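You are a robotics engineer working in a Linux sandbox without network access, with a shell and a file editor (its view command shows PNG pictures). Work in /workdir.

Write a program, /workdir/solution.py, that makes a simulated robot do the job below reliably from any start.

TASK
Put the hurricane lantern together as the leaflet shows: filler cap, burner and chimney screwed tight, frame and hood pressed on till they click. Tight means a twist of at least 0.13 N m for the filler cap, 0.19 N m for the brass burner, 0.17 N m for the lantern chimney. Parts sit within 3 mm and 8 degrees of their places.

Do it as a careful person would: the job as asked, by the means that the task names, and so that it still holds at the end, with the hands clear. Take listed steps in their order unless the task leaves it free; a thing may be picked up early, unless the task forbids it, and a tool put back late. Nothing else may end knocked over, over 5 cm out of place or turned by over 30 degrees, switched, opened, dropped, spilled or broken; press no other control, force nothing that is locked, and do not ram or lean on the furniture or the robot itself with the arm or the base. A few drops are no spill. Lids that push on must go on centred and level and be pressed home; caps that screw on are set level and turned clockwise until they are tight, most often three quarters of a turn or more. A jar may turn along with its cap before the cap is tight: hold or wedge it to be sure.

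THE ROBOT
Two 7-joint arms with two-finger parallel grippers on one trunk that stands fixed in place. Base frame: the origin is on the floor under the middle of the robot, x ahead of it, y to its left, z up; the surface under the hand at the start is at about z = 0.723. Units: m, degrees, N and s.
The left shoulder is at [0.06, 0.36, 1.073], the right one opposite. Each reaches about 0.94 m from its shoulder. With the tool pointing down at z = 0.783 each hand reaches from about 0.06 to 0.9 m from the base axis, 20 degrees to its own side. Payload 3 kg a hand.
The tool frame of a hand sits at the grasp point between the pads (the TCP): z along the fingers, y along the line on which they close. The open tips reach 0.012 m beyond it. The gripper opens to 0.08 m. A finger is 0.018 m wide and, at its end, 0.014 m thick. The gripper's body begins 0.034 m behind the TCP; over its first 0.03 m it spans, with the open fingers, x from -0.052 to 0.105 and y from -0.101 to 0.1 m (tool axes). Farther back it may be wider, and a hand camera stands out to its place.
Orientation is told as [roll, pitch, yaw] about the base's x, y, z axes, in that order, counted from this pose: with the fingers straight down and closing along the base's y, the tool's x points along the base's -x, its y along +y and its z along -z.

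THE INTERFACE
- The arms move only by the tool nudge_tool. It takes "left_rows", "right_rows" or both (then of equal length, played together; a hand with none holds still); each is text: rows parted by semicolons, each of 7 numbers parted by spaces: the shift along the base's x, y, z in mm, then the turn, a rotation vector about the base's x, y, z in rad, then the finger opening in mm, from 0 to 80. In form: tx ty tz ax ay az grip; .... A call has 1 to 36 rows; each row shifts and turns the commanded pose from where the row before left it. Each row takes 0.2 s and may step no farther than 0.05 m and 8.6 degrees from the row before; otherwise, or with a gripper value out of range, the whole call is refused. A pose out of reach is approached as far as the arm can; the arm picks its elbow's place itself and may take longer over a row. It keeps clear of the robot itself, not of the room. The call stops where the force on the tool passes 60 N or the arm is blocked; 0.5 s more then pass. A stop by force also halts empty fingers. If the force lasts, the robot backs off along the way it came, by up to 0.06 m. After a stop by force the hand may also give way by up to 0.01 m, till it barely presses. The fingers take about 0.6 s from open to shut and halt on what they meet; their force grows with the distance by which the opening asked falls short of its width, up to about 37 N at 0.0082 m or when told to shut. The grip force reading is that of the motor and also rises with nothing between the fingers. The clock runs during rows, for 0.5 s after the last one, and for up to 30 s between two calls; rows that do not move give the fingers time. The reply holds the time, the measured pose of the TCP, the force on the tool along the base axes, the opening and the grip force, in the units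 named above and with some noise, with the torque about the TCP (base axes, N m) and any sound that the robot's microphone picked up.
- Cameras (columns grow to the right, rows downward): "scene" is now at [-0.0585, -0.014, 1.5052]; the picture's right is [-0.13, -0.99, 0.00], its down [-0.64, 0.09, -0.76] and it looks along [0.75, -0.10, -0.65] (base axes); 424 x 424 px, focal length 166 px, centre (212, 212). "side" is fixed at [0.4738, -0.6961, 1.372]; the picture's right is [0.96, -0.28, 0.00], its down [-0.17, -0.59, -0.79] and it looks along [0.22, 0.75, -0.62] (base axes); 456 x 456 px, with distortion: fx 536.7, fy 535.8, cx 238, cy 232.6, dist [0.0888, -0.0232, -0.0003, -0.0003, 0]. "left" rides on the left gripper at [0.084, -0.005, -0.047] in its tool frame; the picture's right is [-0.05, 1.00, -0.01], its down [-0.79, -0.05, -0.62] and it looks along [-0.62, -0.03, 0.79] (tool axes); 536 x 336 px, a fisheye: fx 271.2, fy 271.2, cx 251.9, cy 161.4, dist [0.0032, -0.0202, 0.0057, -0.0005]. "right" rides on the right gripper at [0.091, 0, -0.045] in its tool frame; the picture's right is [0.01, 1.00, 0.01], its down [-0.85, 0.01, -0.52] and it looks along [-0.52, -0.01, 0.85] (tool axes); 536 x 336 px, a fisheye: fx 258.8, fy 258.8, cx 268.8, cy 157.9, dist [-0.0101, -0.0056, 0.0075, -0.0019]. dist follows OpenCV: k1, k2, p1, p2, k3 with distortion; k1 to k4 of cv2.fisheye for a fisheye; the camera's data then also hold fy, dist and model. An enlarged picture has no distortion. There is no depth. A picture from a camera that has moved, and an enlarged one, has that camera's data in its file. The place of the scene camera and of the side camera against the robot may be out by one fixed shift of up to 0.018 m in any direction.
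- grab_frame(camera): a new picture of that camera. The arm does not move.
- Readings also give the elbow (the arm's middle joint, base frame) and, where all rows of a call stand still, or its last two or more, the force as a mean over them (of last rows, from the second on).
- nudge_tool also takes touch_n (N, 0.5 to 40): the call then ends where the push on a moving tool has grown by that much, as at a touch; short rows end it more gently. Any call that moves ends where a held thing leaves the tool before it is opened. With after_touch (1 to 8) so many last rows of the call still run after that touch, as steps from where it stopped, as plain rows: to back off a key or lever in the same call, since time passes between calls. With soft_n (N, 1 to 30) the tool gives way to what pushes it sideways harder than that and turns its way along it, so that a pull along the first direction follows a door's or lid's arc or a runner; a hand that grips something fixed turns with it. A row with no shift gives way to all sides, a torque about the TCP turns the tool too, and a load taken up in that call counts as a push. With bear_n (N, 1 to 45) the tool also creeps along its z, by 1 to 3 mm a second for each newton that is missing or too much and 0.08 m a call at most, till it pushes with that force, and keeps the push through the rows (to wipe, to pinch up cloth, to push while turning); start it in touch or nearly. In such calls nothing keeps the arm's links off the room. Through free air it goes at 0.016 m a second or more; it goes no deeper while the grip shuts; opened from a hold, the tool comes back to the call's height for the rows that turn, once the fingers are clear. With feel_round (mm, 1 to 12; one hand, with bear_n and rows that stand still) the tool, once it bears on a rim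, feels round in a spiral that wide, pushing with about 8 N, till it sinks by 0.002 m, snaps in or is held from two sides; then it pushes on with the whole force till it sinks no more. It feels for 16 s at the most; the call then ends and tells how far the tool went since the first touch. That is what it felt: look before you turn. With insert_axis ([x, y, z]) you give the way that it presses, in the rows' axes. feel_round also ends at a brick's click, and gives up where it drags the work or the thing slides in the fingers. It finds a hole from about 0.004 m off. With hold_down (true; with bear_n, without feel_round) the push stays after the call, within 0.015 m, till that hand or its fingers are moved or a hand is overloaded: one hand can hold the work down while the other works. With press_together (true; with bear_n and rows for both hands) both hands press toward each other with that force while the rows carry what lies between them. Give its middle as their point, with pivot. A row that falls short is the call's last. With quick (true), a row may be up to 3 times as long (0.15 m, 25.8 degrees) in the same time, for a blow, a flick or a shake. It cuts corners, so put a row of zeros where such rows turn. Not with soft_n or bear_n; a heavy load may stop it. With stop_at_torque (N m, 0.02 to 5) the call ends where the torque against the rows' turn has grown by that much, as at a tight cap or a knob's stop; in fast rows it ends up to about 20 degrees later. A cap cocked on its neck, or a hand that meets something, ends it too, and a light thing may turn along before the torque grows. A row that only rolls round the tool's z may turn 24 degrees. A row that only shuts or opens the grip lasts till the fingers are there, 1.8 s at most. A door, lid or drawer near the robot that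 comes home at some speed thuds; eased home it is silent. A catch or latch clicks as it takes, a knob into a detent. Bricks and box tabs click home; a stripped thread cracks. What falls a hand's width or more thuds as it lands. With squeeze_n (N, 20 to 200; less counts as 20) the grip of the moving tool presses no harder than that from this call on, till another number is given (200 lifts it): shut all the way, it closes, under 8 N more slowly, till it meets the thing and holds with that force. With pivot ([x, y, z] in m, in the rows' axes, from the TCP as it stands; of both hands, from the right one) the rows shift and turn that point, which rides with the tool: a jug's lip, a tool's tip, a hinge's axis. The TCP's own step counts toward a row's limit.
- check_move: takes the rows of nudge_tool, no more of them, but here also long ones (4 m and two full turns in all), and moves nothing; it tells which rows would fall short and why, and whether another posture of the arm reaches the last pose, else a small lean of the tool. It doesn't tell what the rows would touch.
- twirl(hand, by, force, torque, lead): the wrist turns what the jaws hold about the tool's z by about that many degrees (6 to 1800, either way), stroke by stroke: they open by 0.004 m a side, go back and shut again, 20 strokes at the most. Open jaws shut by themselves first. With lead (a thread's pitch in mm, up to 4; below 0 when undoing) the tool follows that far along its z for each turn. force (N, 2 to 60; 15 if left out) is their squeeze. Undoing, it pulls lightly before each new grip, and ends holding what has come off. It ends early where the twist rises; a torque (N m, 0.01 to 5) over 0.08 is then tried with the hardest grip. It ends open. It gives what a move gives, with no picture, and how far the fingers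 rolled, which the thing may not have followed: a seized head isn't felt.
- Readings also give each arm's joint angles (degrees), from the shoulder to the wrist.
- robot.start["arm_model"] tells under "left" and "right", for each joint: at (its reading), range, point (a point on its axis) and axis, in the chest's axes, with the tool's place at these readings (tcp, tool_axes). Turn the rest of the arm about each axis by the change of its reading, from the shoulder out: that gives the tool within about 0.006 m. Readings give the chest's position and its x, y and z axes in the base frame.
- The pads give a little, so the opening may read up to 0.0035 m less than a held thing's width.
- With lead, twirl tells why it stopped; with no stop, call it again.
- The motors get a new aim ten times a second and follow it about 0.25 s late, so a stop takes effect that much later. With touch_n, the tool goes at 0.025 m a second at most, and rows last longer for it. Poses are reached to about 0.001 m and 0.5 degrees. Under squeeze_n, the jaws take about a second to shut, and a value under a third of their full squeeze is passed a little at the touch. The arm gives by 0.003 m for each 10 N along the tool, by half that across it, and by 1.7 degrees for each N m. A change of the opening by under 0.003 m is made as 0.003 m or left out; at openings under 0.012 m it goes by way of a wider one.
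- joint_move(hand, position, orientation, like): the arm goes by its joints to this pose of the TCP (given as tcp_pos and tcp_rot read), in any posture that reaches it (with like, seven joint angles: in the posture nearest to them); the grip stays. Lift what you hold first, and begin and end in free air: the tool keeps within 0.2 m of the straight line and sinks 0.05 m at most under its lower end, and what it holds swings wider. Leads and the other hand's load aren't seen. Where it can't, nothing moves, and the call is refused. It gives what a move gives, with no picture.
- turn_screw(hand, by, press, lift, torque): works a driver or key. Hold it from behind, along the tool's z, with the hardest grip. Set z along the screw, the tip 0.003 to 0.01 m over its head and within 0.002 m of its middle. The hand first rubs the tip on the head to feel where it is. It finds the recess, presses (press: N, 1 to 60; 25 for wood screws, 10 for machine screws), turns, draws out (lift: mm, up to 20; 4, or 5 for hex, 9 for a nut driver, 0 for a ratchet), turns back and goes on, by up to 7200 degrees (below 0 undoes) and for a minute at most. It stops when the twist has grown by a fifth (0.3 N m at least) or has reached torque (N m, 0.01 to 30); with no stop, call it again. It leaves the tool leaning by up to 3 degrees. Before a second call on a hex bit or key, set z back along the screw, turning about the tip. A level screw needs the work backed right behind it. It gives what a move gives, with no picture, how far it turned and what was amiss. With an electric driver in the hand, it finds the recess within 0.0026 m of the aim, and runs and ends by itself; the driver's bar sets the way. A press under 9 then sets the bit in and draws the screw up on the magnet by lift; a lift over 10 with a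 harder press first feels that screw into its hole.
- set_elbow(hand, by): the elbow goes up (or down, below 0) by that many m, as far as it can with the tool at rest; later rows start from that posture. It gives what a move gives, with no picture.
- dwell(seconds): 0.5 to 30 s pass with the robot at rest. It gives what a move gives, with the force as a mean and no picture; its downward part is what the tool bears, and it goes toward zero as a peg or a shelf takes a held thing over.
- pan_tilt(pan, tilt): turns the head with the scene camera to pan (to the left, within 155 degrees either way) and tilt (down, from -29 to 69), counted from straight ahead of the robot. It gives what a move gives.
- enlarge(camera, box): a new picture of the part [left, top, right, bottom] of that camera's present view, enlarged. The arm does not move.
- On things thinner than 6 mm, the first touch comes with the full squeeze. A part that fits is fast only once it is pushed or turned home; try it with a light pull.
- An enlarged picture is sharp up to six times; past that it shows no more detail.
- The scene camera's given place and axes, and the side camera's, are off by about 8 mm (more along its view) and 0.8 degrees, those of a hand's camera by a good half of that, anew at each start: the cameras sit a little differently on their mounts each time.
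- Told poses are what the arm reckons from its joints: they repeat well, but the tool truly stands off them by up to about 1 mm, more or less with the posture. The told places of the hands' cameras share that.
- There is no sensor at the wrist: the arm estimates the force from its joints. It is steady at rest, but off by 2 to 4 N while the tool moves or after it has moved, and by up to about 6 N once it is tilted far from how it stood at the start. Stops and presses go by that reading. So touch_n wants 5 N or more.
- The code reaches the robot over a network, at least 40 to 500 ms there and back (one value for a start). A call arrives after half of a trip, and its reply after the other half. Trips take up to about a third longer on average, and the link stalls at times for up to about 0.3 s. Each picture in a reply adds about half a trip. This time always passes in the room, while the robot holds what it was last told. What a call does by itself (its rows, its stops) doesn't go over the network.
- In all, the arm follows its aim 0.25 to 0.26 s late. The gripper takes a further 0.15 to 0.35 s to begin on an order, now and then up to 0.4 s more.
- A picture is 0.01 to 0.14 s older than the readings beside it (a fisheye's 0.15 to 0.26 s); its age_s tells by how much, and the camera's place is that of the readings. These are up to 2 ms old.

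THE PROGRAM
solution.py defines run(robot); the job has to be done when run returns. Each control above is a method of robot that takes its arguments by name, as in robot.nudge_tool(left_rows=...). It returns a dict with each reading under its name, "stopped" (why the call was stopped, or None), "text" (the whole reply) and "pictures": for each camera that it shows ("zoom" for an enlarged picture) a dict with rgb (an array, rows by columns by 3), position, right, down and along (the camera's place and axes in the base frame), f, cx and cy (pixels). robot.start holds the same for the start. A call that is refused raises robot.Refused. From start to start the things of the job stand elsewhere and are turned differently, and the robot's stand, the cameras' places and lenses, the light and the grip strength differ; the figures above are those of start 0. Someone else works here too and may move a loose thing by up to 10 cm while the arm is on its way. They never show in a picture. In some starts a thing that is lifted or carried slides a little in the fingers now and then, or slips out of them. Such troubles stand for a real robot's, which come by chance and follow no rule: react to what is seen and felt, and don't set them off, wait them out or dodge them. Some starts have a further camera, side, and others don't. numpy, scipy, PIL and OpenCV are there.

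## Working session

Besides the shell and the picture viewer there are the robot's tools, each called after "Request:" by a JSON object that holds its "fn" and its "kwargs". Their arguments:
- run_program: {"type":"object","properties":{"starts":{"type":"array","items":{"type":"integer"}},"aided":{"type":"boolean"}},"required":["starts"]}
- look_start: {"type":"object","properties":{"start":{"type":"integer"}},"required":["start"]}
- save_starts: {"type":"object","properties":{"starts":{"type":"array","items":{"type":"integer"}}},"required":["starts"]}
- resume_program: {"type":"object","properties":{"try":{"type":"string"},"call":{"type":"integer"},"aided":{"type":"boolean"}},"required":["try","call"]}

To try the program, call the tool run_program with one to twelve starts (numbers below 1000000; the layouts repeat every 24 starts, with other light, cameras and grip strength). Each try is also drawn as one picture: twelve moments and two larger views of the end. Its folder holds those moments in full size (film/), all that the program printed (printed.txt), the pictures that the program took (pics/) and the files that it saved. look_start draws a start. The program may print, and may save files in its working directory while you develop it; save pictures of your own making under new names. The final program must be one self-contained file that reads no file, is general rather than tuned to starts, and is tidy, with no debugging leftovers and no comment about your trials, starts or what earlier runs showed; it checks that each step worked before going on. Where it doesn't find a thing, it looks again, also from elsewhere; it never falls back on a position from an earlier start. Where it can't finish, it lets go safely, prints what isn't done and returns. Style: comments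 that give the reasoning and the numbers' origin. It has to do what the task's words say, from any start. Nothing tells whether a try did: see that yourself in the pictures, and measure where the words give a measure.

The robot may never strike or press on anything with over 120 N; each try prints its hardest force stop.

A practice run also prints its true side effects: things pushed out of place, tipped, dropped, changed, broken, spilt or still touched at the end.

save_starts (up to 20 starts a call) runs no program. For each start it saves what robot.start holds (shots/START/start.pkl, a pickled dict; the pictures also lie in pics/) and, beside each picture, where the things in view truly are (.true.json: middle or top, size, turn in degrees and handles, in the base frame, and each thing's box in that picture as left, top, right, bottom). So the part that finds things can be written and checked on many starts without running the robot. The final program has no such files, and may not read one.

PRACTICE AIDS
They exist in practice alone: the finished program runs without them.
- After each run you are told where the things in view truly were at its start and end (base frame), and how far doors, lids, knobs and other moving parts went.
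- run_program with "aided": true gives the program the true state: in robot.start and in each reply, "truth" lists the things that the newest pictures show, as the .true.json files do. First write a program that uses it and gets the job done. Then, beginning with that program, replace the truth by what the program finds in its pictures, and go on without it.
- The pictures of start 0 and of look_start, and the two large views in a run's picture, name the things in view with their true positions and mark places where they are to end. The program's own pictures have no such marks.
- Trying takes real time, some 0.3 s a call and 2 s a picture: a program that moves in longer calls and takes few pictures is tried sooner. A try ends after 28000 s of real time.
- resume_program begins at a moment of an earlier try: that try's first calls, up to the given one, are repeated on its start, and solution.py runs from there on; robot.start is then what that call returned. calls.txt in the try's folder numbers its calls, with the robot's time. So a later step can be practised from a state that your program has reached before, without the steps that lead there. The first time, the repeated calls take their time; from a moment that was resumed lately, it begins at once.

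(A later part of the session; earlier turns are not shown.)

```bash
cd /workdir && cat src/e_arms.py src/f_bench.py
```

```text
# --------------------------------------------------------------------------------------
# The arms: their reach, their bulk, their moves and their cameras.
# --------------------------------------------------------------------------------------

class Trouble(Exception):
    """A step did not go as planned."""


class Box:
    def __init__(self, pose, low, high):
        self.pose, self.low, self.high = pose, np.minimum(low, high), np.maximum(low, high)

    def hides(self, points, eye, margin=1.5):
        p = self.pose.local(points)
        ray = self.pose.local(eye) - p + 1e-9
        a, b = (self.low - margin - p) / ray, (self.high + margin - p) / ray
        return np.maximum(np.minimum(a, b).max(-1), 0) < np.minimum(np.maximum(a, b).min(-1), 1)


# Corners in tool axes, from the data sheet and from pictures that one hand took of the other.
# A finger's y counts from its pad's face.
FINGER = [((-9, 0, -8), (9, 14.5, 12)), ((-10, 5, -17), (10, 21, -8)), ((-10.5, 7, -36), (10.5, 26, -17))]
PALM = [((-21, -102, -105), (21, 102, -34)), ((-53, -18, -90), (0, 18, -45)),
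        ((-46, -46, -270), (46, 46, -100)), ((-75, 0, -155), (0, 75, -105))]
CAMERA = [((72, -22, -92), (116, 22, -47)), ((20, -8, -105), (80, 8, -65))]
# Balls that cover the forearm, which passes the wrist on one side: how far behind it, how far aside, radius.
FOREARM = [(0, 0, 65), (0, 80, 60), (80, 75, 60), (160, 45, 65), (240, 5, 70)]
FULL_STRETCH = 717.0  # shoulder to wrist; the links add up to 719


def finger_corners(opening):
    return [[(x, side * (y + opening / 2), z) for x, y, z in corners] for corners in FINGER for side in (1, -1)]


def hand_points(opening):
    """Points all over the hand, closer on the fingers."""
    points = []
    for boxes, spacing in ((finger_corners(opening), 4), (PALM + CAMERA, 12)):
        for low, high in boxes:
            block = grid(*(np.linspace(a, b, 2 + int(abs(b - a) / spacing)) for a, b in zip(low, high)))
            points.append(block[((block == low) | (block == high)).any(1)])
    return np.vstack(points)


def finger_outline(opening):
    """The straight edges of the fingers that their own hand's camera sees, measured in its pictures."""
    lines = opening / 2 * Y + np.array([
        [(8.8, 9.7, -4.9), (8.8, 9.6, 10.35)], [(8.8, 1.5, 10.35), (8.8, 14.5, 10.35)],
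        [(8.8, 8.7, -4.9), (-8.8, 8.7, -5.1)], [(-8.8, 1.5, -5.1), (-8.8, 8.7, -5.1)],
        [(8.8, 1.5, -4.9), (8.8, 8.7, -4.9)], [(-8.8, 7.8, -5.1), (-10, 16.9, -21)],
        [(8.8, 14.5, 10.35), (8.8, 14.7, -4.9)], [(8.8, 15.8, -4.9), (10.4, 26.75, -24)]])
    return Shape([Lines(lines), Lines(lines * [1, -1, 1])])


class Link:
    """The line to the robot, with its newest readings and the clicks heard so far."""

    def __init__(self, robot):
        self.robot, self.readings, self.clicks = robot, robot.start, 0

    def call(self, name, **arguments):
        try:
            reply = getattr(self.robot, name)(**arguments)
        except self.robot.Refused as refusal:
            raise Trouble(f"{name} was refused: {refusal}")
        if "left_tcp_pos" in reply:
            self.readings = reply
        self.clicks += bool(re.search("heard:.*(snap|click)", reply["text"]))
        return reply


class Arm:
    def __init__(self, link, name):
        self.link, self.name = link, name
        self.side = 1 if name == "left" else -1
        self.opening = 80.0
        start = link.robot.start
        chest = Pose(1000 * np.array(start["chest position"]), np.array(start["chest axes"]).T)
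        model = start["arm_model"][name]
        self.zero = np.radians(model["at"])
        self.low, self.high = np.radians(model["range"]).T
        self.pivots = chest(1000 * np.array(model["point"]))
        self.axes = unit(np.array(model["axis"])) @ chest.R.T
        self.zero_tool = chest @ Pose(1000 * np.array(model["tcp"]), np.array(model["tool_axes"]).T)
        self.shoulder = self.pivots[0]
        picture = start["pictures"][name]
        self.lens = picture["f"], np.array([picture["cx"], picture["cy"]]), picture["rgb"].shape[1::-1]
        self.camera_seat = self.pose.inverse() @ camera_pose(picture)
        self.mount = Mount()
        self.aim = self.pose  # rows count from this commanded pose; the tool hunts round it by 0.5 mm

    # ---- readings

    def read(self, what):
        return np.array(self.link.readings[f"{self.name}_{what}"], float)

    @property
    def pose(self):
        turn = Rotation.from_euler("xyz", self.read("tcp_rot"), degrees=True).as_matrix()
        return Pose(1000 * self.read("tcp_pos"), turn @ DOWN)

    @property
    def width(self):
        return 1000 * float(self.read("gripper_width"))

    @property
    def force(self):
        return self.read("wrist_force")

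    @property
    def twist(self):
        return self.read("wrist_torque")[2]

    def rolled(self, start):
        return heading(start.R.T @ self.aim.R[:, 0])

    def bearing(self, point):
        return heading(point - self.shoulder)

    def distance(self, points):
        return np.linalg.norm((points - self.shoulder)[..., :2], axis=-1)

    # ---- reach

    def chain(self, joints):
        """Tool pose and joint axes for many postures at once."""
        R, p = np.eye(3)[None].repeat(len(joints), 0), np.zeros((len(joints), 3))
        axes, pivots = [], []
        for axis, pivot, turn in zip(self.axes, self.pivots, (joints - self.zero).T):
            axes.append(R @ axis)
            pivots.append(R @ pivot + p)
            R = R @ rot(turn[:, None] * axis)
            p = pivots[-1] - R @ pivot
        return R @ self.zero_tool.p + p, R @ self.zero_tool.R, np.stack(axes, 1), np.stack(pivots, 1)

    def solve(self, poses):
        """Postures for tool poses, and the slack of each: how many mm the arm could still stretch,
        less if a joint is near its stop (1 mm a degree). Below 0 the pose is out of reach."""
        p, R = np.array([pose.p for pose in poses]), np.array([pose.R for pose in poses])
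        usual = np.radians([0, 35, 0, 95, 0, 50, 0])  # elbow up, hand down over the table
        joints = usual[None].repeat(len(p), 0)
        joints[:, 0] = np.arctan2(*(p - self.shoulder)[:, 1::-1].T) * self.axes[0, 2]
        _, now, axes, _ = self.chain(joints)
        own = now.transpose(0, 2, 1) @ R
        roll = np.arctan2(own[:, 1, 0] - own[:, 0, 1], own[:, 0, 0] + own[:, 1, 1])
        middle = (self.low[6] + self.high[6]) / 2
        roll *= np.sign((axes[:, 6] * now[:, :, 2]).sum(1))
        joints[:, 6] = middle + np.radians(wrap(np.degrees(roll - middle)))
        for _ in range(25):
            at, now, axes, pivots = self.chain(joints)
            miss = np.c_[(p - at) / 300, rotvec(R @ now.transpose(0, 2, 1))]
            slopes = np.concatenate([np.cross(axes, at[:, None] - pivots) / 300, axes], 2)
            normal = slopes.transpose(0, 2, 1) @ slopes + 0.002 * np.eye(6)
            step = (slopes @ np.linalg.solve(normal, miss[..., None]))[..., 0]
            joints = joints + step / np.maximum(1, np.abs(step).max(1, keepdims=True) / 0.4)
            joints[:, 3] = np.maximum(joints[:, 3], np.radians(30))  # the arm is straight at 27
        stretch = FULL_STRETCH - np.linalg.norm(pivots[:, 4] + p - at - self.shoulder, axis=1)
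        stops = np.degrees(np.minimum(joints - self.low, self.high - joints).min(1)) - 4
        slack = np.minimum(stretch, stops)
        return joints, np.where(np.linalg.norm(miss, axis=1) < 0.01, slack, np.minimum(slack, -1))

    def bulk(self, poses, joints, points):
        """Where the points that ride with the tool are at each pose, and the forearm's underside."""
        _, _, axes, pivots = self.chain(joints)
        wrist, back = pivots[:, 4], -axes[:, 4] * np.sign(self.axes[4] @ (self.pivots[4] - self.pivots[3]))
        dome = unit(grid(range(-3, 4), range(-3, 4), (-3, -1)))
        balls = [(wrist + behind * back - aside * axes[:, 5])[:, None] + radius * dome
                 for behind, aside, radius in FOREARM]
        return np.concatenate([[pose(points) for pose in poses], *balls], 1, dtype=np.float32)

    # ---- moves

    def move(self, *poses, step=5.0, turn=8.0, jaws=None, **options):
        """Goes through the poses with at most step mm and turn degrees a row, comes to rest, and then
        sets the jaws. Tells whether one of the stops that were asked for ended the move."""
        rows, first = [], self.aim
        for pose in poses:
            distance, angle = self.aim.gap(pose)
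            count = max(1, int(np.ceil(max(distance / step, angle / turn))))
            rows += [(*(pose.p - self.aim.p) / count, *rotvec(pose.R @ self.aim.R.T) / count, self.opening)] * count
            self.aim = pose
        rows += [(0, 0, 0, 0, 0, 0, self.opening)] * (2 if poses else 0)
        if jaws is not None:
            self.opening = min(jaws, 80.0)
            rows.append((0, 0, 0, 0, 0, 0, self.opening))
        last, self.aim = self.aim, first
        for start in range(0, len(rows), 36):
            text = ";".join(" ".join(f"{value:.5f}" for value in row) for row in rows[start:start + 36])
            reply = self.link.call("nudge_tool", **{f"{self.name}_rows": text}, **options)
            stopped = reply["stopped"] or "out of reach" in reply["text"] and "it is out of reach"
            if stopped:
                self.aim = self.pose
                if "row's line" in reply["text"]:  # a touch leaves the commanded pose on its line
                    way = last.p - first.p
                    self.aim = first.toward(last, (self.pose.p - first.p) @ way / (way @ way))
                if "asked" in stopped and options.keys() & {"touch_n", "stop_at_torque"}:
                    return True
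                raise Trouble(stopped)
        self.aim = last
        return False

    def shift(self, by, **options):
        return self.move(self.aim.moved(by), **options)

    def roll(self, angle, turn, **options):
        """About the fingers' axis; clockwise, seen from the wrist, for an angle above 0."""
        return self.move(self.aim @ Pose(R=about(Z, angle)), turn=turn, **options)

    def ease(self, **options):
        """Takes all load off the tool."""
        self.move(self.pose, **options)

    def raise_elbow(self):
        """The elbow wanders sideways from move to move, but the plans reckon with it up."""
        planned = self.chain(self.solve([self.pose])[0])[3][0, 3]
        if np.linalg.norm(planned - 1000 * self.read("elbow")) > 40:
            self.link.call("set_elbow", hand=self.name, by=0.2)

    def press(self, push, unloaded, rounds=4):
        """Bears down with this push (N) and with none sideways, or till something gives way.
        unloaded is the force reading in free air.
        Far out, the arm gives by 0.55 mm a newton and, as it does, strays outward by 0.3 of that."""
        outward, level = unit((self.pose.p - self.shoulder) * [1, 1, 0]), self.pose.p[2]
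        for _ in range(rounds):
            force = self.force - unloaded
            if (abs(push - force[2]) < 3 and np.hypot(*force[:2]) < 4) or self.pose.p[2] < level - 1:
                break
            self.shift(0.55 * (force[2] - push) * (Z + 0.3 * outward) + 0.15 * force * [1, 1, 0])

    # ---- pictures

    def look(self, point, radius, at_fingers=False):
        """An enlarged picture of as much of the ball round a point as the camera has in view."""
        q = self.mount.correct(self.pose @ self.camera_seat).local(point)
        f, centre, size = self.lens
        half = np.clip(f * np.arcsin(min(1, radius / np.linalg.norm(q))), size[0] / 12, size[1] / 2)
        middle = centre + f * np.arctan2(np.hypot(q[0], q[1]), q[2]) * unit(q[:2])
        middle = np.clip(middle, half, np.array(size) - half)
        box = [int(value) for value in (*(middle - half), *(middle + half))]
        picture = self.link.call("enlarge", camera=self.name, box=box)["pictures"]["zoom"]
        blockers = [] if at_fingers else finger_corners(self.width) + PALM[:1]
        return View(picture, self.mount, [Box(self.pose, *corners) for corners in blockers])
# --------------------------------------------------------------------------------------
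# The bench: what stands where, and how a hand gets about over it.
# --------------------------------------------------------------------------------------

TABLE_Z = 723.0  # as the task tells it, good to 10 mm; the tank's foot then tells it better
# Where the cameras go to look the table over (x, y, height over it), and where to if that was not enough.
SURVEYS = [[(560, 390, 397), (560, 180, 397), (560, -230, 397), (560, -30, 397)],
           [(610, 500, 380), (590, 290, 380), (560, 80, 380), (610, -340, 380), (590, -130, 380)]]
ANY_TURN = range(0, 360, 6)
ODD_TILTS = (20, 45, 70, 110, 135, 160)  # of a part that leans on something


class Relief:
    """The height of everything on the table, in cells of 2 mm: tight, and with room to spare."""
    XS, YS = np.arange(200, 1150, 2), np.arange(-800, 900, 2)

    def __init__(self, board, things, clear=None):
        cells = grid(self.XS, self.YS, [0]).reshape(len(self.XS), -1, 3)
        along, across, _ = np.moveaxis(board.pose.local(cells), -1, 0)
        half = board.shape.cloud.max(0)
        behind, beside = along - half[0], abs(across) - half[1]
        ground = board.pose.p[2] - BOARD_THICKNESS * ((abs(along) > half[0]) | (beside > 0))
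        tops = np.zeros(ground.shape, np.float32)
        for thing in things:
            np.maximum.at(tops, self.cell(thing.cloud), thing.cloud[:, 2])
        # What stands round the board is not charted. Whatever is beside it is taken for 65 mm
        # high, and behind it the leaflet for leaning back; but none of it stands where a part does.
        uncharted = np.maximum(65 * (beside > 20), np.clip(2.2 * (behind - 25), 0, 260))
        prop = 0
        if clear is not None:
            beyond = (cells - clear.pose(2 * clear.shape.middle))[..., :2] @ unit(clear.pose.axis[:2])
            prop = uncharted * clear.propped * (beyond > -1)
            uncharted = uncharted * (np.linalg.norm((cells - clear.middle)[..., :2], axis=-1) > clear.shape.radius + 20)
        disc = cv2.getStructuringElement(cv2.MORPH_ELLIPSE, (13, 13))
        self.tight = np.maximum(ground + prop, cv2.dilate(tops, np.ones((3, 3))))
        self.roomy = np.maximum(ground + uncharted, cv2.dilate(tops, disc) + 6)

    def cell(self, points):
        return tuple(np.clip((points[..., k] - axis[0] + 1) // 2, 0, len(axis) - 1).astype(np.int16)
                     for k, axis in enumerate((self.XS, self.YS)))

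    def depths(self, points):
        """How deep points lie under the tight relief, and under the roomy one."""
        cell = self.cell(points)
        return self.tight[cell] - points[..., 2], self.roomy[cell] - points[..., 2]

    def costs(self, arm, poses, opening):
        """How bad each tool pose is: about 1 for being a little cramped, endless out of reach."""
        joints, slack = arm.solve(poses)
< truncated lines 292-306 >
...ts that are still to go on.
        self.lantern, *self.loose = make_parts(1.0)
        self.board = self.stands = None
        self.load = self.hold = None  # the part in the hand, and its pose in the tool's axes
        self.measured_by = None  # the arm that measured the lantern's pose last

    # ---- getting about

    def standing(self, but=None):
        things = [self.lantern, self.stands, *self.loose]
        return [thing for thing in things if thing and thing.pose and thing not in (but, self.load)]

    def relief(self, but=None):
        board = self.board or Thing(make_board(2.0)[0], Pose([650, 0, TABLE_Z + 15]))
        return Relief(board, self.standing(but), but)

    def travel(self, goal, arm=None):
        """Up as far as need be, across and down. The tool turns as it would if the joints went
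        straight from one posture to the other, which keeps the wrist off its stops."""
        arm = arm or self.arm
        start = arm.pose
        first, last = arm.solve([start, goal])[0]
        count = 2 + int(max(start.gap(goal)[0] / 25, np.degrees(abs(last - first)[4:].max()) / 7))
        shares = np.linspace(0, 1, count)
        joints = first + shares[:, None] * (last - first)
        path = [Pose(start.toward(goal, share).p, R) for share, R in zip(shares, arm.chain(joints)[1])]
        points = np.vstack([hand_points(opening) for opening in np.linspace(arm.width, arm.opening, 3)])
        if self.load:
            points = np.vstack([points, self.hold(self.load.shape.cloud)])
        depths = self.relief().depths(arm.bulk(path, arm.solve(path)[0], points))[1].max(1)
        heights = np.array([pose.p[2] for pose in path])
        needs = heights + depths + 10
        if self.load:  # kept low for as long as can be, it comes to less harm if it falls
            rises = np.maximum.accumulate(np.r_[heights[0], needs, heights[-1], heights[-1]])[3:] - heights
        else:
            rises = np.maximum(needs[needs > heights].max(initial=0) - heights, 0)
        path = [pose.moved(rise * Z) for pose, rise in zip(path, rises)]
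        # Coming down at 60 mm a second, the hand stops short of 120 N on something unforeseen.
        path += [goal.moved(rise * Z) for rise in (36, 24, 12) if rise < rises[-1]]
        arm.move(*path, goal, step=26 if self.load else 40)
        arm.aim = arm.aim.toward(arm.pose, 0.25)  # in free air, errors of this reckoning fade

    def park(self, arm):
        """Beside the table, out of the other arm's way."""
        pose = Pose([450, 420 * arm.side, TABLE_Z + 290], tool_axes(0))
        if arm.pose.gap(pose)[0] > 20:
            self.travel(pose, arm)

    def use(self, arm):
        for other in self.arms:
            if other is not arm:
                self.park(other)
        self.arm = arm
        arm.raise_elbow()

    def nearer_arm(self, point):
        return min(self.arms, key=lambda arm: arm.distance(point))

    # ---- close looks

    def look_from(self, thing, turn, distance=190, margin=12):
        """A picture of a thing from one side (turn) of the arm's bearing: as steep and as near as
        the arm's reach and the things in the way allow."""
        arm, middle, radius = self.arm, thing.middle, thing.shape.extent + margin
        poses, wishes = [], []
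        for more, lean, aside in itertools.product((0, 40, 90, 150), (0, 10, 20, 30, 40), (0, -15, 15, 40)):
            R = tool_axes(arm.bearing(middle) + turn + aside * np.sign(turn), lean)
            ray = R @ about(Y, -28) @ Z  # midway between the picture's upper edge and the fingertips
            poses.append(Pose(middle - (max(distance, 2.5 * radius) + more) * ray - R @ arm.camera_seat.p, R))
            wishes.append(more / 50 + abs(lean - 5) / 15 + abs(aside) / 15)
        sights = np.linspace(middle, [pose(arm.camera_seat.p) for pose in poses], 60)
        blocked = (self.relief(thing).depths(sights)[0] > 0).any(0)
        costs = self.relief().costs(arm, poses, arm.opening) + wishes + 6 * blocked
        if not np.isfinite(costs.min()):
            raise Trouble("it is too far away to look at")
        self.travel(poses[costs.argmin()])
        return arm.look(middle, radius)

    def look_round(self, thing, margin=12):
        self.arm.opening = 80
        return [self.look_from(thing, turn, margin=margin) for turn in (-25, 25)]

    def locate(self, part):
        """Measures a loose part from two sides. If it may have tumbled, how it lies is settled afresh."""
        tumbled = part.handled or part.fallen
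        views = [view.past(*self.standing(part)) for view in self.look_round(part, 30 if tumbled else 12)]
        guesses = [part.pose]
        if tumbled:
            steps = np.arange(-25, 26, 2)
            floor = grid(steps, steps, (-1.5, 1.5)) + [*part.middle[:2], part.cloud[:, 2].min()]
            guesses += search(part.shape, views, floor, orientations(part.shape, {*part.rests, *ODD_TILTS}), slack=2)
            guesses += [part.flipped(guess) for guess in guesses]
        found = max((fit(part.shape, views, guess, blurs=WIDE) for guess in guesses), key=lambda found: found.evidence)
        if part.name == "guard" and found.pose.axis @ (Z - 0.3 * X) < 0:  # its ends are alike: the handier is its top
            found.pose = part.flipped(found.pose)
        upright = found.pose.tilt < 3
        if upright:
            found = fit(part.shape, views, Pose(found.pose.p, swing(found.pose.axis, Z) @ found.pose.R), tilt=FIXED)
        if found.support < 0.6 * part.clarity:
            part.mistaken.append(part.pose)
            raise Trouble("it is not where it was seen")
        part.pose = levelled(found.pose) if part.shape.is_round else found.pose

    def measure_lantern(self, newest=None):
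        """Measures the lantern from two sides, with the part that has just been put on it in view."""
        lantern = self.lantern
        added = [Thing(newest.shape, lantern.pose @ newest.seat)] if newest else []
        whole = Thing(lantern.shape.joined(newest.shape, newest.seat), lantern.pose) if newest else lantern
        views = self.look_round(whole)
        self.follow_lantern([view.past(*added) for view in views], ANY_TURN)
        self.measured_by = self.arm
        return views

    def follow_lantern(self, views, turns=(), **options):
        found = self.fit_lantern(views, turns, **options)
        if found.support < 0.25:
            raise Trouble("the lantern is not where it was seen")
        self.lantern.pose = found.pose

    def fit_lantern(self, views, turns, **options):
        """If it may have turned by one of these angles: first its axis, then which way round it stands."""
        shape, guess = self.lantern.shape, self.lantern.pose
        if turns:
            axis = fit(shape.core(), views, guess, blurs=(6, 4, 2.5, 1.5), tilt=FIXED, **options).pose
            guess = likeliest(shape, views, [axis @ Pose(R=about(Z, turn)) for turn in turns], blur=2)
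        return fit(shape, views, guess, blurs=WIDE, tilt=FIXED, **options)

    def calibrate(self, arm, first):
        """Finds how a hand's camera truly sits, from its own fingers and from the tank, far and near.
        The first hand also measures the tank's size, which is returned."""
        self.use(arm)
        views, fingers = [], []
        for turn, distance, arm.opening in ((0, 330, 10), (-35, 190, 40), (35, 190, 80)):
            views.append(self.look_from(self.lantern, turn, distance))
            view = arm.look(arm.pose(-8 * Z), arm.width / 2 + 34, at_fingers=True)
            fingers.append((view, finger_outline(arm.width), arm.pose))
        steps = np.arange(-13, 14)
        shifts = grid(steps, steps, 1.3 * steps)
        hits, tried = sum(view.tally_edges(shape, pose.p - shifts @ view.told.R.T, pose.R, 0.6)
                          for view, shape, pose in fingers)
        arm.mount.error = np.r_[shifts[np.argmax(hits / (tried + 60))], 0, 0, 0]
        freedom = {"scale_spread": 0.03} if first else {"shift": 0.3}
        guess = self.fit_lantern(views, ANY_TURN, **freedom).pose if first else self.lantern.pose
        found = fit(self.lantern.shape, views, guess, blurs=(2, 1.2, 1.2, 0.7, 0.7, 0.4, 0.25, 0.25), tilt=FIXED,
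                    mount=arm.mount, anchors=fingers, **freedom)
        if found.support < 0.4:
            raise Trouble("what looked like the tank is something else")
        self.lantern.pose, self.measured_by = found.pose, arm
        return found.scale

    # ---- looking the table over

    def scan(self, viewpoints):
        """Four enlarged pictures from each viewpoint, with the fingers leaned back out of the way."""
        views, R = [], tool_axes(0, -8)
        for x, y, height in viewpoints:
            eye = np.array([x, y, TABLE_Z + height])
            self.use(self.nearer_arm(eye))
            self.arm.opening = 80
            self.travel(Pose(eye - R @ self.arm.camera_seat.p, R))
            views += [self.arm.look(spot, 140) for spot in grid((x + 70, x + 265), (y - 110, y + 110), [TABLE_Z])]
        for arm in self.arms:
            arm.mount.tint = np.median([chroma(view.rgb[::8, ::8]) for view in views if view.mount is arm.mount], (0, 1, 2))
        return views

    def floor(self, step, lift=0.0, zones=("board", "beside")):
        """Points all over these zones of the table. The third is "behind", where the leaflet stands."""
        if not self.board:
            return grid(np.arange(495, 990, step), np.arange(-540, 720, step), [TABLE_Z + BOARD_THICKNESS])
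        points = grid(np.arange(480, 1010, step), np.arange(-540, 720, step), [self.board.pose.p[2] + lift])
        own, half = self.board.pose.local(points)[:, :2], self.board.shape.cloud.max(0)[:2]
        zone = np.select([(abs(own) < half).all(1), own[:, 0] < half[0] + 30], ["board", "beside"], "behind")
        points[zone != "board", 2] -= BOARD_THICKNESS
        return points[np.isin(zone, zones)]

    def find_lantern(self, views):
        core = self.lantern.shape.core()
        poses = search(core, views, self.floor(4), [np.eye(3)], slack=4 if self.board else 7, count=1)
        if not poses:
            raise Trouble("the tank is nowhere to be seen")
        self.lantern.pose = poses[0]

    def set_up(self, viewpoints):
        """Finds the tank, checks both cameras on it, and then finds the board and the parts."""
        views = self.scan(viewpoints)
        self.lantern, *self.loose = make_parts(1.0)
        self.find_lantern(views)
        near, far = sorted(self.arms, key=lambda arm: arm.distance(self.lantern.middle))
        scale, pose = self.calibrate(near, first=True), self.lantern.pose
        self.lantern, *self.loose = make_parts(scale)
        self.lantern.pose = pose
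        self.calibrate(far, first=False)
        for view in views:
            view.clue_maps.clear()

        rim, stands = make_board(scale)
        floor = pose.p + grid(np.arange(-130, 100, 5), np.arange(-200, 200, 5), [0])
        poses = search(rim, views, floor, [about(Z, turn) for turn in np.arange(-15, 16, 1.5)], slack=4, count=1)
        found = fit(rim, views, poses[0], blurs=(3, 2, 1), shift=(10, 10, FIXED), tilt=FIXED) if poses else None
        if not found or found.support < 0.3:
            raise Trouble("the felt board is nowhere to be seen")
        self.board, self.stands = Thing(rim, found.pose), Thing(stands, found.pose)
        self.find_parts(views)

    def survey(self, viewpoints):
        """Looks the table over again, after something has been moved or dropped. Finds the lantern,
        and returns the pictures."""
        views = self.scan(viewpoints)
        self.find_lantern(views)
        self.follow_lantern(showing(views, self.lantern.middle), ANY_TURN)
        self.measured_by = None
        return views

    def find_parts(self, views):
        """The big, plainly seen parts come first, so that their knobs are not taken for small parts.
        A merit is about 0.6 for the true part and under 0.3 for a chance likeness."""
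        views = [view.past(self.lantern) for view in views]
        for view in views:
            view.erase(self.lantern)
            view.erase(Thing(Shape(self.stands.shape.bodies[:3]), self.stands.pose))  # the empty ones
        for part in sorted(self.loose, key=lambda part: (part.name == "globe", -part.shape.extent)):
            pose, merit = None, 0.2
            for likelihood, pictures, guesses in self.guesses(part, views):
                for guess in guesses:
                    seeing = showing(pictures, guess(part.shape.middle))
                    found = fit(part.shape, seeing, guess, blurs=(3, 2, 1.2, 0.7, 0.5), shift=(10, 10, 2)).pose
                    doubts = sum(found.gap(wrong)[0] < part.shape.extent for wrong in part.mistaken)
                    doubts += abs(found.tilt - guess.tilt) / 20
                    worth = likelihood * likeness(part.shape, seeing, found) / part.clarity * 0.7 ** doubts
                    if worth > merit:
                        pose, merit = found, worth
                if merit > 0.34:
                    break
            part.pose = pose
            for view in views if merit > 0.3 else ():
                view.erase(part)

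    def guesses(self, part, views):
        """Poses to try, the likelier ones first, with the pictures to try them in. The frame mostly lies on its
        side and the plate on its stand. Else a part stands, unless it has fallen or leans on something. Behind
        the board, it may well be one of the leaflet's drawings. Out of the hand, it may have fallen on the lantern."""
        step = 4 if part.name == "frame" else 2.5

        def resting(tilts, **where):
            return search(part.shape, views, self.floor(step, **where), orientations(part.shape, tilts), step)

        if part.pose:
            yield 1.0, views, [part.pose]
        if part.name in ("frame", "plate"):
            yield 1.0, views, resting(part.rests[:1], lift=14 * (part.name == "plate"))
        yield 1.0, views, resting([0])
        yield 1.0 if part.handled else 0.75, views, resting(part.rests, zones=["board"])
        yield 0.7, views, resting(part.rests, zones=["beside"])
        yield 0.85, views, resting(ODD_TILTS)
        yield 0.6, views, resting({0, part.rests[0]}, zones=["behind"])
        if part.handled:
            self.use(self.nearer_arm(self.lantern.middle))
            views = [view.past(self.lantern) for view in self.look_round(self.lantern, part.shape.extent)]
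            for view in views:
                view.erase(self.lantern, faces=False)
            steps = np.arange(-75, 76, step)
            turns = orientations(part.shape, {0, *part.rests, *ODD_TILTS})
            yield 1.0, views, search(part.shape, views, self.lantern.pose.p + grid(steps, steps, [0]), turns, step,
                                     relief=Relief(self.board, [self.lantern]))


def showing(views, point):
    return [view for view in views if view.shows(point[None])[0]]
```

```bash
cd /workdir && cat src/d_vision.py; cat dev/x2.py; cat dev/lg.sh build.sh
```

```text
# --------------------------------------------------------------------------------------
# Pictures, and the fit of a shape to the edges in them.
# --------------------------------------------------------------------------------------

DIRECTIONS = 8  # the coarse search sorts edges into so many directions
# A fit's steps: how far (mm) an edge of the picture may lie from the shape's and still pull at it.
NARROW = (2.0, 1.2, 0.7, 0.4, 0.25)
WIDE = (4.0, 3.0, *NARROW)
FIXED = 1e-4  # the spread of something that a fit is not to change
COLOURS = ("blue", "brass", "plain")


def ramp(value, low, high):
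    return np.clip((value - low) / (high - low), 0, 1)


def chroma(rgb):
    """How much bluer than red, and than green, whatever the brightness."""
    level = np.log(rgb.astype(np.float32) + 15)
    return level[..., 2:] - level[..., :2]


def edge_strength(across, whole, grain):
    """From 0 to 1, for a slope that stands out of the grain and lies mostly across a line."""
    clear = across ** 2 / (across ** 2 + (2.5 * grain) ** 2)
    bold = 0.6 + 0.4 * across / (across + 0.05)
    return clear * bold * np.square(np.square(np.square(across / (whole + 1e-6))))


class Mount:
    """A camera's own errors: the shift (mm) and turn (mrad) against its told place, and its tint."""

    def __init__(self):
        self.error = np.zeros(6)
        self.tint = np.zeros(2)

    def correct(self, told):
        return told @ Pose(self.error[:3], rot(self.error[3:] / 1000))


class View:
    """An enlarged picture, which is a plain pinhole view. The blockers stand in its way."""

    def __init__(self, picture, mount, blockers=()):
        self.rgb, self.mount, self.blockers = picture["rgb"], mount, blockers
        self.told = camera_pose(picture)
        self.f = picture["f"]
        self.centre = np.array([picture["cx"], picture["cy"]]) - 0.5
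        # In the logarithm an edge is as strong in the hand's shadow as in the light.
        level = cv2.GaussianBlur(np.log(self.rgb.astype(np.float32) + 25), (0, 0), 1.0)
        self.slope_x = cv2.Sobel(level, -1, 1, 0, scale=1 / 8)
        self.slope_y = cv2.Sobel(level, -1, 0, 1, scale=1 / 8)
        self.grain = max(0.002, float(np.median(np.sqrt((self.slope_x ** 2 + self.slope_y ** 2).sum(2)))))
        self.clue_maps = {}

    @property
    def camera(self):
        return self.mount.correct(self.told)

    def project(self, points):
        q = self.camera.local(points)
        return self.centre + self.f * q[..., :2] / np.maximum(q[..., 2:], 1.0)

    def zoom(self, point):
        """Pixels to a mm at this point."""
        return self.f / max(self.camera.local(point)[2], 30.0)

    def shows(self, points):
        """Which points are inside the picture and not behind a blocker."""
        uv = self.project(points)
        seen = ((uv > 3) & (uv < np.array(self.rgb.shape[1::-1]) - 4)).all(-1)
        eye = self.camera.p
        for blocker in self.blockers if seen.any() else ():
            seen[seen] = ~blocker.hides(points[seen], eye)
        return seen

    def past(self, *blockers):
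        """The same view, with more things in its way."""
        view = copy.copy(self)
        view.blockers = [*self.blockers, *blockers]
        return view

    def erase(self, thing, faces=True):
        """Wipes out a thing that has been found, or its edges alone, so that it is not taken for another."""
        mask = np.zeros(self.rgb.shape[:2], np.uint8)
        if faces:
            for body in thing.shape.bodies:
                outline = cv2.convexHull(np.int32(self.project(thing.pose(body.surface(4.0)))))
                cv2.fillConvexPoly(mask, outline, 1)
        else:
            edges = Shape(thing.shape.bodies).edges(thing.pose.local(self.camera.p), 0.7)[0]
            cv2.polylines(mask, np.int32(self.project(thing.pose(edges)))[:, None], True, 1)
        mask = cv2.dilate(mask, np.ones((7, 7))) > 0
        self.slope_x[mask] = self.slope_y[mask] = 0
        for maps in self.clue_maps.values():
            maps[:, mask[::2, ::2]] = maps[:, mask[::2, ::2]] > 0

    def edges_across(self, uv, normals, reach):
        """Offsets (px) and strengths of the edges that cross each normal squarely."""
        steps = np.arange(-reach - 1, reach + 2, dtype=np.float32)
        at = (uv[:, None] + steps[:, None] * normals[:, None]).astype(np.float32)
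        sx = cv2.remap(self.slope_x, at, None, cv2.INTER_LINEAR)
        sy = cv2.remap(self.slope_y, at, None, cv2.INTER_LINEAR)
        nx, ny = normals.astype(np.float32).T[:, :, None, None]
        across = np.sqrt(((sx * nx + sy * ny) ** 2).sum(2))
        whole = np.sqrt((sx ** 2 + sy ** 2).sum(2))[:, 1:-1]
        low, mid, high = across[:, :-2], across[:, 1:-1], across[:, 2:]
        peak = (mid >= low) & (mid > high)
        offsets = steps[1:-1] + peak * 0.5 * (high - low) / np.maximum(2 * mid - low - high, 1e-9)
        return offsets, peak * edge_strength(mid, whole, self.grain)

    def colours(self, rgb):
        """How well pixels agree with each of COLOURS. Against the table, the enamel's blue
        stands 0.25 to 0.6 over its green and the brass's 0.2 to 0.9 under it, unless it glares."""
        over_red, over_green = np.moveaxis(chroma(rgb) - self.mount.tint, -1, 0)
        blue = ramp(over_green, 0.1, 0.25) * ramp(over_red, 0.2, 0.45)
        brass = np.maximum(ramp(-over_green, 0.12, 0.35), ramp(rgb[..., :2].min(-1).astype(float), 215, 245))
        return [blue, brass, ramp(np.hypot(over_red, over_green), 0.5, 0.25)]

    def clues(self, slack):
        """Half-size maps of each edge direction and each colour within slack (px) of a pixel.
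        They hold 0 where the picture tells nothing, else 1 to 255."""
        size = 2 * max(1, round(slack / 2)) + 1
        if size not in self.clue_maps:
            rgb, sx, sy = (cv2.resize(layer, None, fx=0.5, fy=0.5, interpolation=cv2.INTER_AREA)
                           for layer in (self.rgb, self.slope_x, self.slope_y))
            xx, xy, yy = (sx * sx).sum(2), (sx * sy).sum(2), (sy * sy).sum(2)
            disc = cv2.getStructuringElement(cv2.MORPH_ELLIPSE, (size, size))
            layers = []
            for turn in np.pi * np.arange(DIRECTIONS, dtype=np.float32) / DIRECTIONS:
                across = np.sqrt(abs(xx * np.sin(turn) ** 2 - xy * np.sin(2 * turn) + yy * np.cos(turn) ** 2))
                near = cv2.dilate(edge_strength(across, np.sqrt(xx + yy), self.grain), disc)
                layers.append(near - 0.7 * cv2.blur(near, (7 * size, 7 * size)))  # in clutter anything matches
            blue, brass, plain = self.colours(rgb)
            brass *= ramp(cv2.blur(brass, (15 * size, 15 * size)), 0.55, 0.35)  # no brass part is 60 mm wide
            layers += [cv2.dilate(layer, disc) for layer in (blue, brass, plain)]
            v, u = 8 * np.indices(xx[::4, ::4].shape) + 3.5
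            rays = np.dstack([u - self.centre[0], v - self.centre[1], np.full(u.shape, self.f)])
            told = cv2.resize(np.uint8(self.shows(self.camera(300 * unit(rays)))), xx.shape[::-1])
            told[[0, -1]] = told[:, [0, -1]] = 0
            self.clue_maps[size] = ((1 + 254 * np.clip(layers, 0, 1)) * told).astype(np.uint8)
        return self.clue_maps[size]

    def tally(self, spots, offsets, layers, slack):
        """With a pattern of clues set on each spot: how many are borne out, and how many in view."""
        maps = self.clues(slack * self.zoom(spots.mean(0)))
        camera = self.camera
        q, t = camera.local(spots).astype(np.float32), (offsets @ camera.R).astype(np.float32)
        factor = np.float32(self.f / 2) / np.maximum(q[:, 2:] + t[:, 2], 1)
        u, v = (np.clip((q[:, k, None] + t[:, k]) * factor + np.float32(self.centre[k] / 2 + 0.25),
                        0, maps.shape[2 - k] - 1).astype(np.int32) for k in (0, 1))
        found = maps.take((np.int32(layers) * maps.shape[1] + v) * maps.shape[2] + u)
        return np.array([found.sum(1) / 255, np.count_nonzero(found, 1)])

    def tally_edges(self, shape, spots, R, slack):
        pose = Pose(spots.mean(0), R)
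        points, tangents = shape.edges(pose.local(self.camera.p), shape.extent / 7)
        du, dv = (self.project(pose(points + tangents)) - self.project(pose(points))).T
        return self.tally(spots, points @ R.T, np.rint(np.arctan2(dv, du) / np.pi * DIRECTIONS) % DIRECTIONS, slack)


def camera_pose(picture):
    axes = np.c_[picture["right"], picture["down"], picture["along"]]
    return Pose(1000 * np.asarray(picture["position"]), rot(rotvec(axes)))


class Match:
    """The edge points of a shape in one view, with the picture's edges near each."""

    def __init__(self, view, shape, pose, scale, reach):
        self.view = view
        points, tangents = shape.edges(pose.local(view.camera.p) / scale, max(0.7, shape.extent / 35))
        world = pose(scale * points)
        uv = view.project(world)
        run = view.project(world + tangents @ pose.R.T) - uv
        self.zoom = view.zoom(pose(scale * shape.middle))
        keep = view.shows(world) & (np.linalg.norm(run, axis=1) > 0.2 * self.zoom)
        self.points, self.uv = points[keep], uv[keep]
        self.normals = unit(run[keep, ::-1] * [1, -1])
        if keep.any():
            self.offsets, self.strengths = view.edges_across(self.uv, self.normals, int(reach * self.zoom) + 3)

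    def misses(self, pose, scale, blur, aside=0):
        """For each point: how far off its likely edge it is (px), and how sure that edge is."""
        now = ((self.view.project(pose(scale * self.points)) - self.uv) * self.normals).sum(1)
        miss = now[:, None] + aside * self.zoom - self.offsets
        weight = self.strengths * np.exp(-0.5 * (miss / max(blur * self.zoom, 0.8)) ** 2)
        total = weight.sum(1) + 1e-9
        return (weight * miss).sum(1) / total, total / (total + 0.15), weight.max(1)


class Fit:
    """A shape's pose, with the share of its edges that the pictures bear out, and how many
    edge points that is beyond the 0.3 that chance gives."""

    def __init__(self, pose, scale, borne_out):
        self.pose, self.scale = pose, scale
        self.support, self.evidence = float(np.mean(borne_out)), float(np.sum(borne_out - 0.3))


def fit(shape, views, guess, blurs=NARROW, shift=10.0, tilt=10.0,
        scale_spread=FIXED ** 2, mount=None, anchors=()):
    """Pulls the shape's edges onto those of the pictures, ever more choosily (blurs, in mm).
    shift, tilt and scale_spread tell how far the first guess may be off. With a mount, that
    camera's seat is solved for too, helped by anchors: (view, shape, known pose)."""
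    pose, scale = guess, 1.0
    # The mount's spreads are the stated ones for a hand camera: 4 to 5 mm and 0.45 degrees.
    spread = np.r_[np.ones(3) * shift, np.radians([tilt, tilt, FIXED if shape.is_round else 20.0]),
                   scale_spread, np.array([3, 3, 5, 8, 8, 8]) * (1.0 if mount else FIXED)]
    for blur in blurs:
        matches = [Match(view, shape, pose, scale, 2.5 * blur) for view in views]
        matches = [match for match in matches if len(match.points)]
        if not matches:
            return Fit(pose, scale, np.zeros(1))
        fixed = [(Match(*anchor, 1.0, 2.5 * blur), anchor[2], 1.0) for anchor in anchors]
        for _ in range(5):
            middle = pose(scale * shape.middle)
            drift = np.r_[middle - guess(shape.middle), rotvec(guess.R.T @ pose.R),
                          scale - 1, mount.error if mount else np.zeros(6)]
            normal, right = np.diag(spread ** -2.0), -drift / spread ** 2
            for match, place, size in [(match, pose, scale) for match in matches] + fixed:
                view, camera = match.view, match.view.camera
                miss, weight, _ = match.misses(place, size, blur)
                arm = match.points - shape.middle
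                q = camera.local(place(size * match.points))
                by_q = view.f / q[:, 2:] * np.c_[match.normals, -(match.normals * q[:, :2]).sum(1) / q[:, 2]]
                by_world = by_q @ camera.R.T * (place is pose)
                by_own = by_world @ pose.R
                by_mount = np.c_[-by_q, np.cross(by_q, q) / 1000] * (view.mount is mount)
                slopes = np.c_[by_world, scale * np.cross(arm, by_own), (arm * by_own).sum(1), by_mount]
                # Neighbouring points err together, so each counts as good to 2 blurs + 0.5 mm only.
                weight = weight / ((2 * blur + 0.5) * match.zoom) ** 2
                normal += slopes.T @ (slopes * weight[:, None])
                right -= slopes.T @ (weight * miss)
            step = 1.5 * np.linalg.solve(normal, right)  # soft matches understate the miss
            scale += step[6]
            R = pose.R @ rot(step[3:6])
            pose = Pose(middle + step[:3] - R @ (scale * shape.middle), R)
            if mount:
                mount.error = mount.error + step[7:]
    return Fit(pose, scale, np.concatenate([match.misses(pose, scale, max(blur, 0.4))[2] for match in matches]))


def likeness(shape, views, pose):
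    """A stricter support, to tell a shape from a chance match. Clutter bears out the shape's edges just as
    well a few mm aside, and any straight edge bears out those of one direction."""
    matches = [match for view in views for match in [Match(view, shape, pose, 1.0, 7)] if len(match.points)]
    if not matches:
        return 0.0
    on, *off = (np.concatenate([match.misses(pose, 1.0, 0.5, aside)[2] for match in matches])
                for aside in (0, -6, -4.5, 4.5, 6))
    gain = on - 0.8 * np.mean(off, 0)
    weights = (np.vstack([match.normals for match in matches]) @ unit([(1, 0), (1, 1), (0, 1), (-1, 1)]).T) ** 4
    worst = np.min(gain @ weights / (weights.sum(0) + 80))  # a single view proves little
    return np.sqrt(max(gain.mean(), 0) * max(worst, 0))


def likeliest(shape, views, guesses, blur=1.5):
    """The guess with the most edge points near edges of the pictures, beyond the 0.3 that chance gives."""
    def evidence(pose):
        matches = [Match(view, shape, pose, 1.0, 2 * blur) for view in views]
        return sum((match.misses(pose, 1.0, blur)[2] - 0.3).sum() for match in matches if len(match.points))
    return max(guesses, key=evidence)


def orientations(shape, tilts):
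    """All ways round at these tilts, with steps of about 12 mm at the shape's ends."""
    turns = []
    for tilt in tilts:
        sweep = shape.extent * (abs(np.sin(np.radians(tilt))) if shape.is_round else 1)
        count = int(np.clip(2 * np.pi * sweep / 12, 14, 30)) if sweep > 1 else 1
        turns += [about(Z, 360 * k / count) @ about(X, tilt) for k in range(count)]
    return turns


def grid(xs, ys, zs):
    return np.stack(np.meshgrid(xs, ys, zs, indexing="ij"), -1).reshape(-1, 3).astype(float)


def search(shape, views, floor, turns, slack=2.5, count=6, relief=None):
    """Rests the shape on every point of the floor, or on the relief there, in every turn, and returns the
    likeliest poses. Its outline is worked out once for each patch of 90 mm, and only where its colour shows."""
    layer = DIRECTIONS + COLOURS.index(shape.colour)
    patches = np.unique(floor[:, :2] // 90 @ [1, 1000], return_inverse=True)[1]
    found = []
    for patch in np.unique(patches):
        ground = floor[patches == patch]
        probes = ground[::23, None] + shape.swatch
        seeing = [view for view in views if view.shows(probes).mean() > 0.1]
        if sum(view.tally(ground, shape.swatch, layer, slack)[0].max() for view in seeing) < 3:
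            continue
        for R in turns:
            spots = ground + shape.rest(R)
            if relief:  # which is a little too full, so a lower place is tried as well
                lifts = relief.depths(spots[:, None] + shape.cloud[::len(shape.cloud) // 150] @ R.T)[0].max(1)
                spots = np.vstack([spots + np.outer(lifts - lower, Z) for lower in (0, 5)])
            hits, tried = sum(view.tally(spots, shape.swatch @ R.T, layer, slack) for view in seeing)
            colour = hits / (tried + 1)
            spots, colour = spots[colour > 0.55], colour[colour > 0.55]
            if len(spots):
                hits, tried = sum(view.tally_edges(shape, spots, R, slack) for view in seeing)
                score = colour * hits / (tried + 30)  # a few edge points prove little
                found.append((score.max(), Pose(spots[score.argmax()], R)))
    best = []
    for _, pose in sorted(found, key=lambda entry: -entry[0]):
        rivals = sum(np.linalg.norm(other(shape.middle) - pose(shape.middle)) < shape.extent for other in best)
        if rivals < min(3, len(turns)) and len(best) < count:
            best.append(pose)
    return best
# harness: no screwing, every part is dropped once on its way
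ATTEMPTS=3; DROPPED={'tank'}; RNG=[None]; ONLY=None
Job.screw=lambda s,p:None
_mp=make_parts
def make_parts(scale):
    P={p.name:p for p in _mp(scale)}
    for n,m in(('cap',None),('burner','wick'),('chimney','hood')):
        d=P[n].lowered-P[n].seat.p[2]; P[n].seat.p[2]+=d
        if m: P[m].seat.p[2]+=d; P[m].entry+=d; P[m].lowered+=d
    return list(P.values())
_insp=Job.inspect
def _xinsp(self,part,leeway=2.): return _insp(self,part,7 if part.twist or part.name in('wick','hood') else leeway)
Job.inspect=_xinsp
_mt=Job.move_tank
Job.move_tank=lambda s:_mt(s) if len(s.loose)==10 else None
_c2=Link.call
def _xcall(self,name,**k):
    j=JOB[0]
    if RNG[0] is None: RNG[0]=np.random.default_rng(int(self.robot.start['pictures']['left']['f']*1000))
    if name=='nudge_tool' and j.load and j.load.name not in DROPPED and who()[0]=='travel' and (not ONLY or j.load.name in ONLY):
        DROPPED.add(j.load.name); key=j.arm.name+'_rows'; rows=k[key].split(';'); n=RNG[0].integers(0,max(1,len(rows)-3))
        rows=rows[:n]+[r.rsplit(' ',1)[0]+' %.1f'%min(80,j.arm.width+9) for r in rows[n:n+4]]
        log('DROP',j.load.name,n,len(k[key].split(';'))); _c2(self,name,**{key:';'.join(rows)})
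        r=_c2(self,name,**{key:'0 0 25 0 0 0 %s;'%rows[-1].split()[-1]*2+'0 0 0 0 0 0 0'}); r['stopped']='the held thing left the tool'; return r
    return _c2(self,name,**k)
Link.call=_xcall
_p2=Job.persist
def _xp(self,name):
    try: _p2(self,name)
    except Trouble:
        log('!! FAILED',name)
        if name not in('cap','wick','guard','globe'): raise
        self.let_go(); p=next(p for p in self.loose if p.name==name); self.loose.remove(p)
        if p.pose: self.stands.shape=self.stands.shape.joined(p.shape,self.stands.pose.inverse()@p.pose)
Job.persist=_xp
_sv=Job.find_parts
def _xsv(self,v):
    try: _sv(self,v)
    finally: log('!! LIES',tstr(self.loose[0].name),'rel',(1000*(np.array(TRUTH[NAMES[self.loose[0].name]]['centre'])-TRUTH[NAMES['tank']]['centre'])).round())
Job.find_parts=_xsv
#!/bin/bash
cd /workdir; d=$(ls -d runs/$1* | head -1)
sed -e "s/; the commanded pose now lies on the row's line, as far along as the tool got//; s/the force on the tool changed by as much as was asked/TOUCH/; s/the torque grew by the amount asked; the commanded pose is now the measured one/TORQUE/; s/  */ /g; s/'//g; s/\[ /[/g; s/ \]/]/g; s/stopped in //; s/ (left hand)//; s/ (right hand)//; s/{touch_n: .} //; s/{squeeze_n: 200} //; s/{stop_at_torque: [0-9.]*} //" $d/log.txt
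#!/bin/bash
cd /workdir; (for f in src/[a-y]_*.py "$@"; do cat $f; echo; echo; done) > solution.py; python3 -m py_compile solution.py
```

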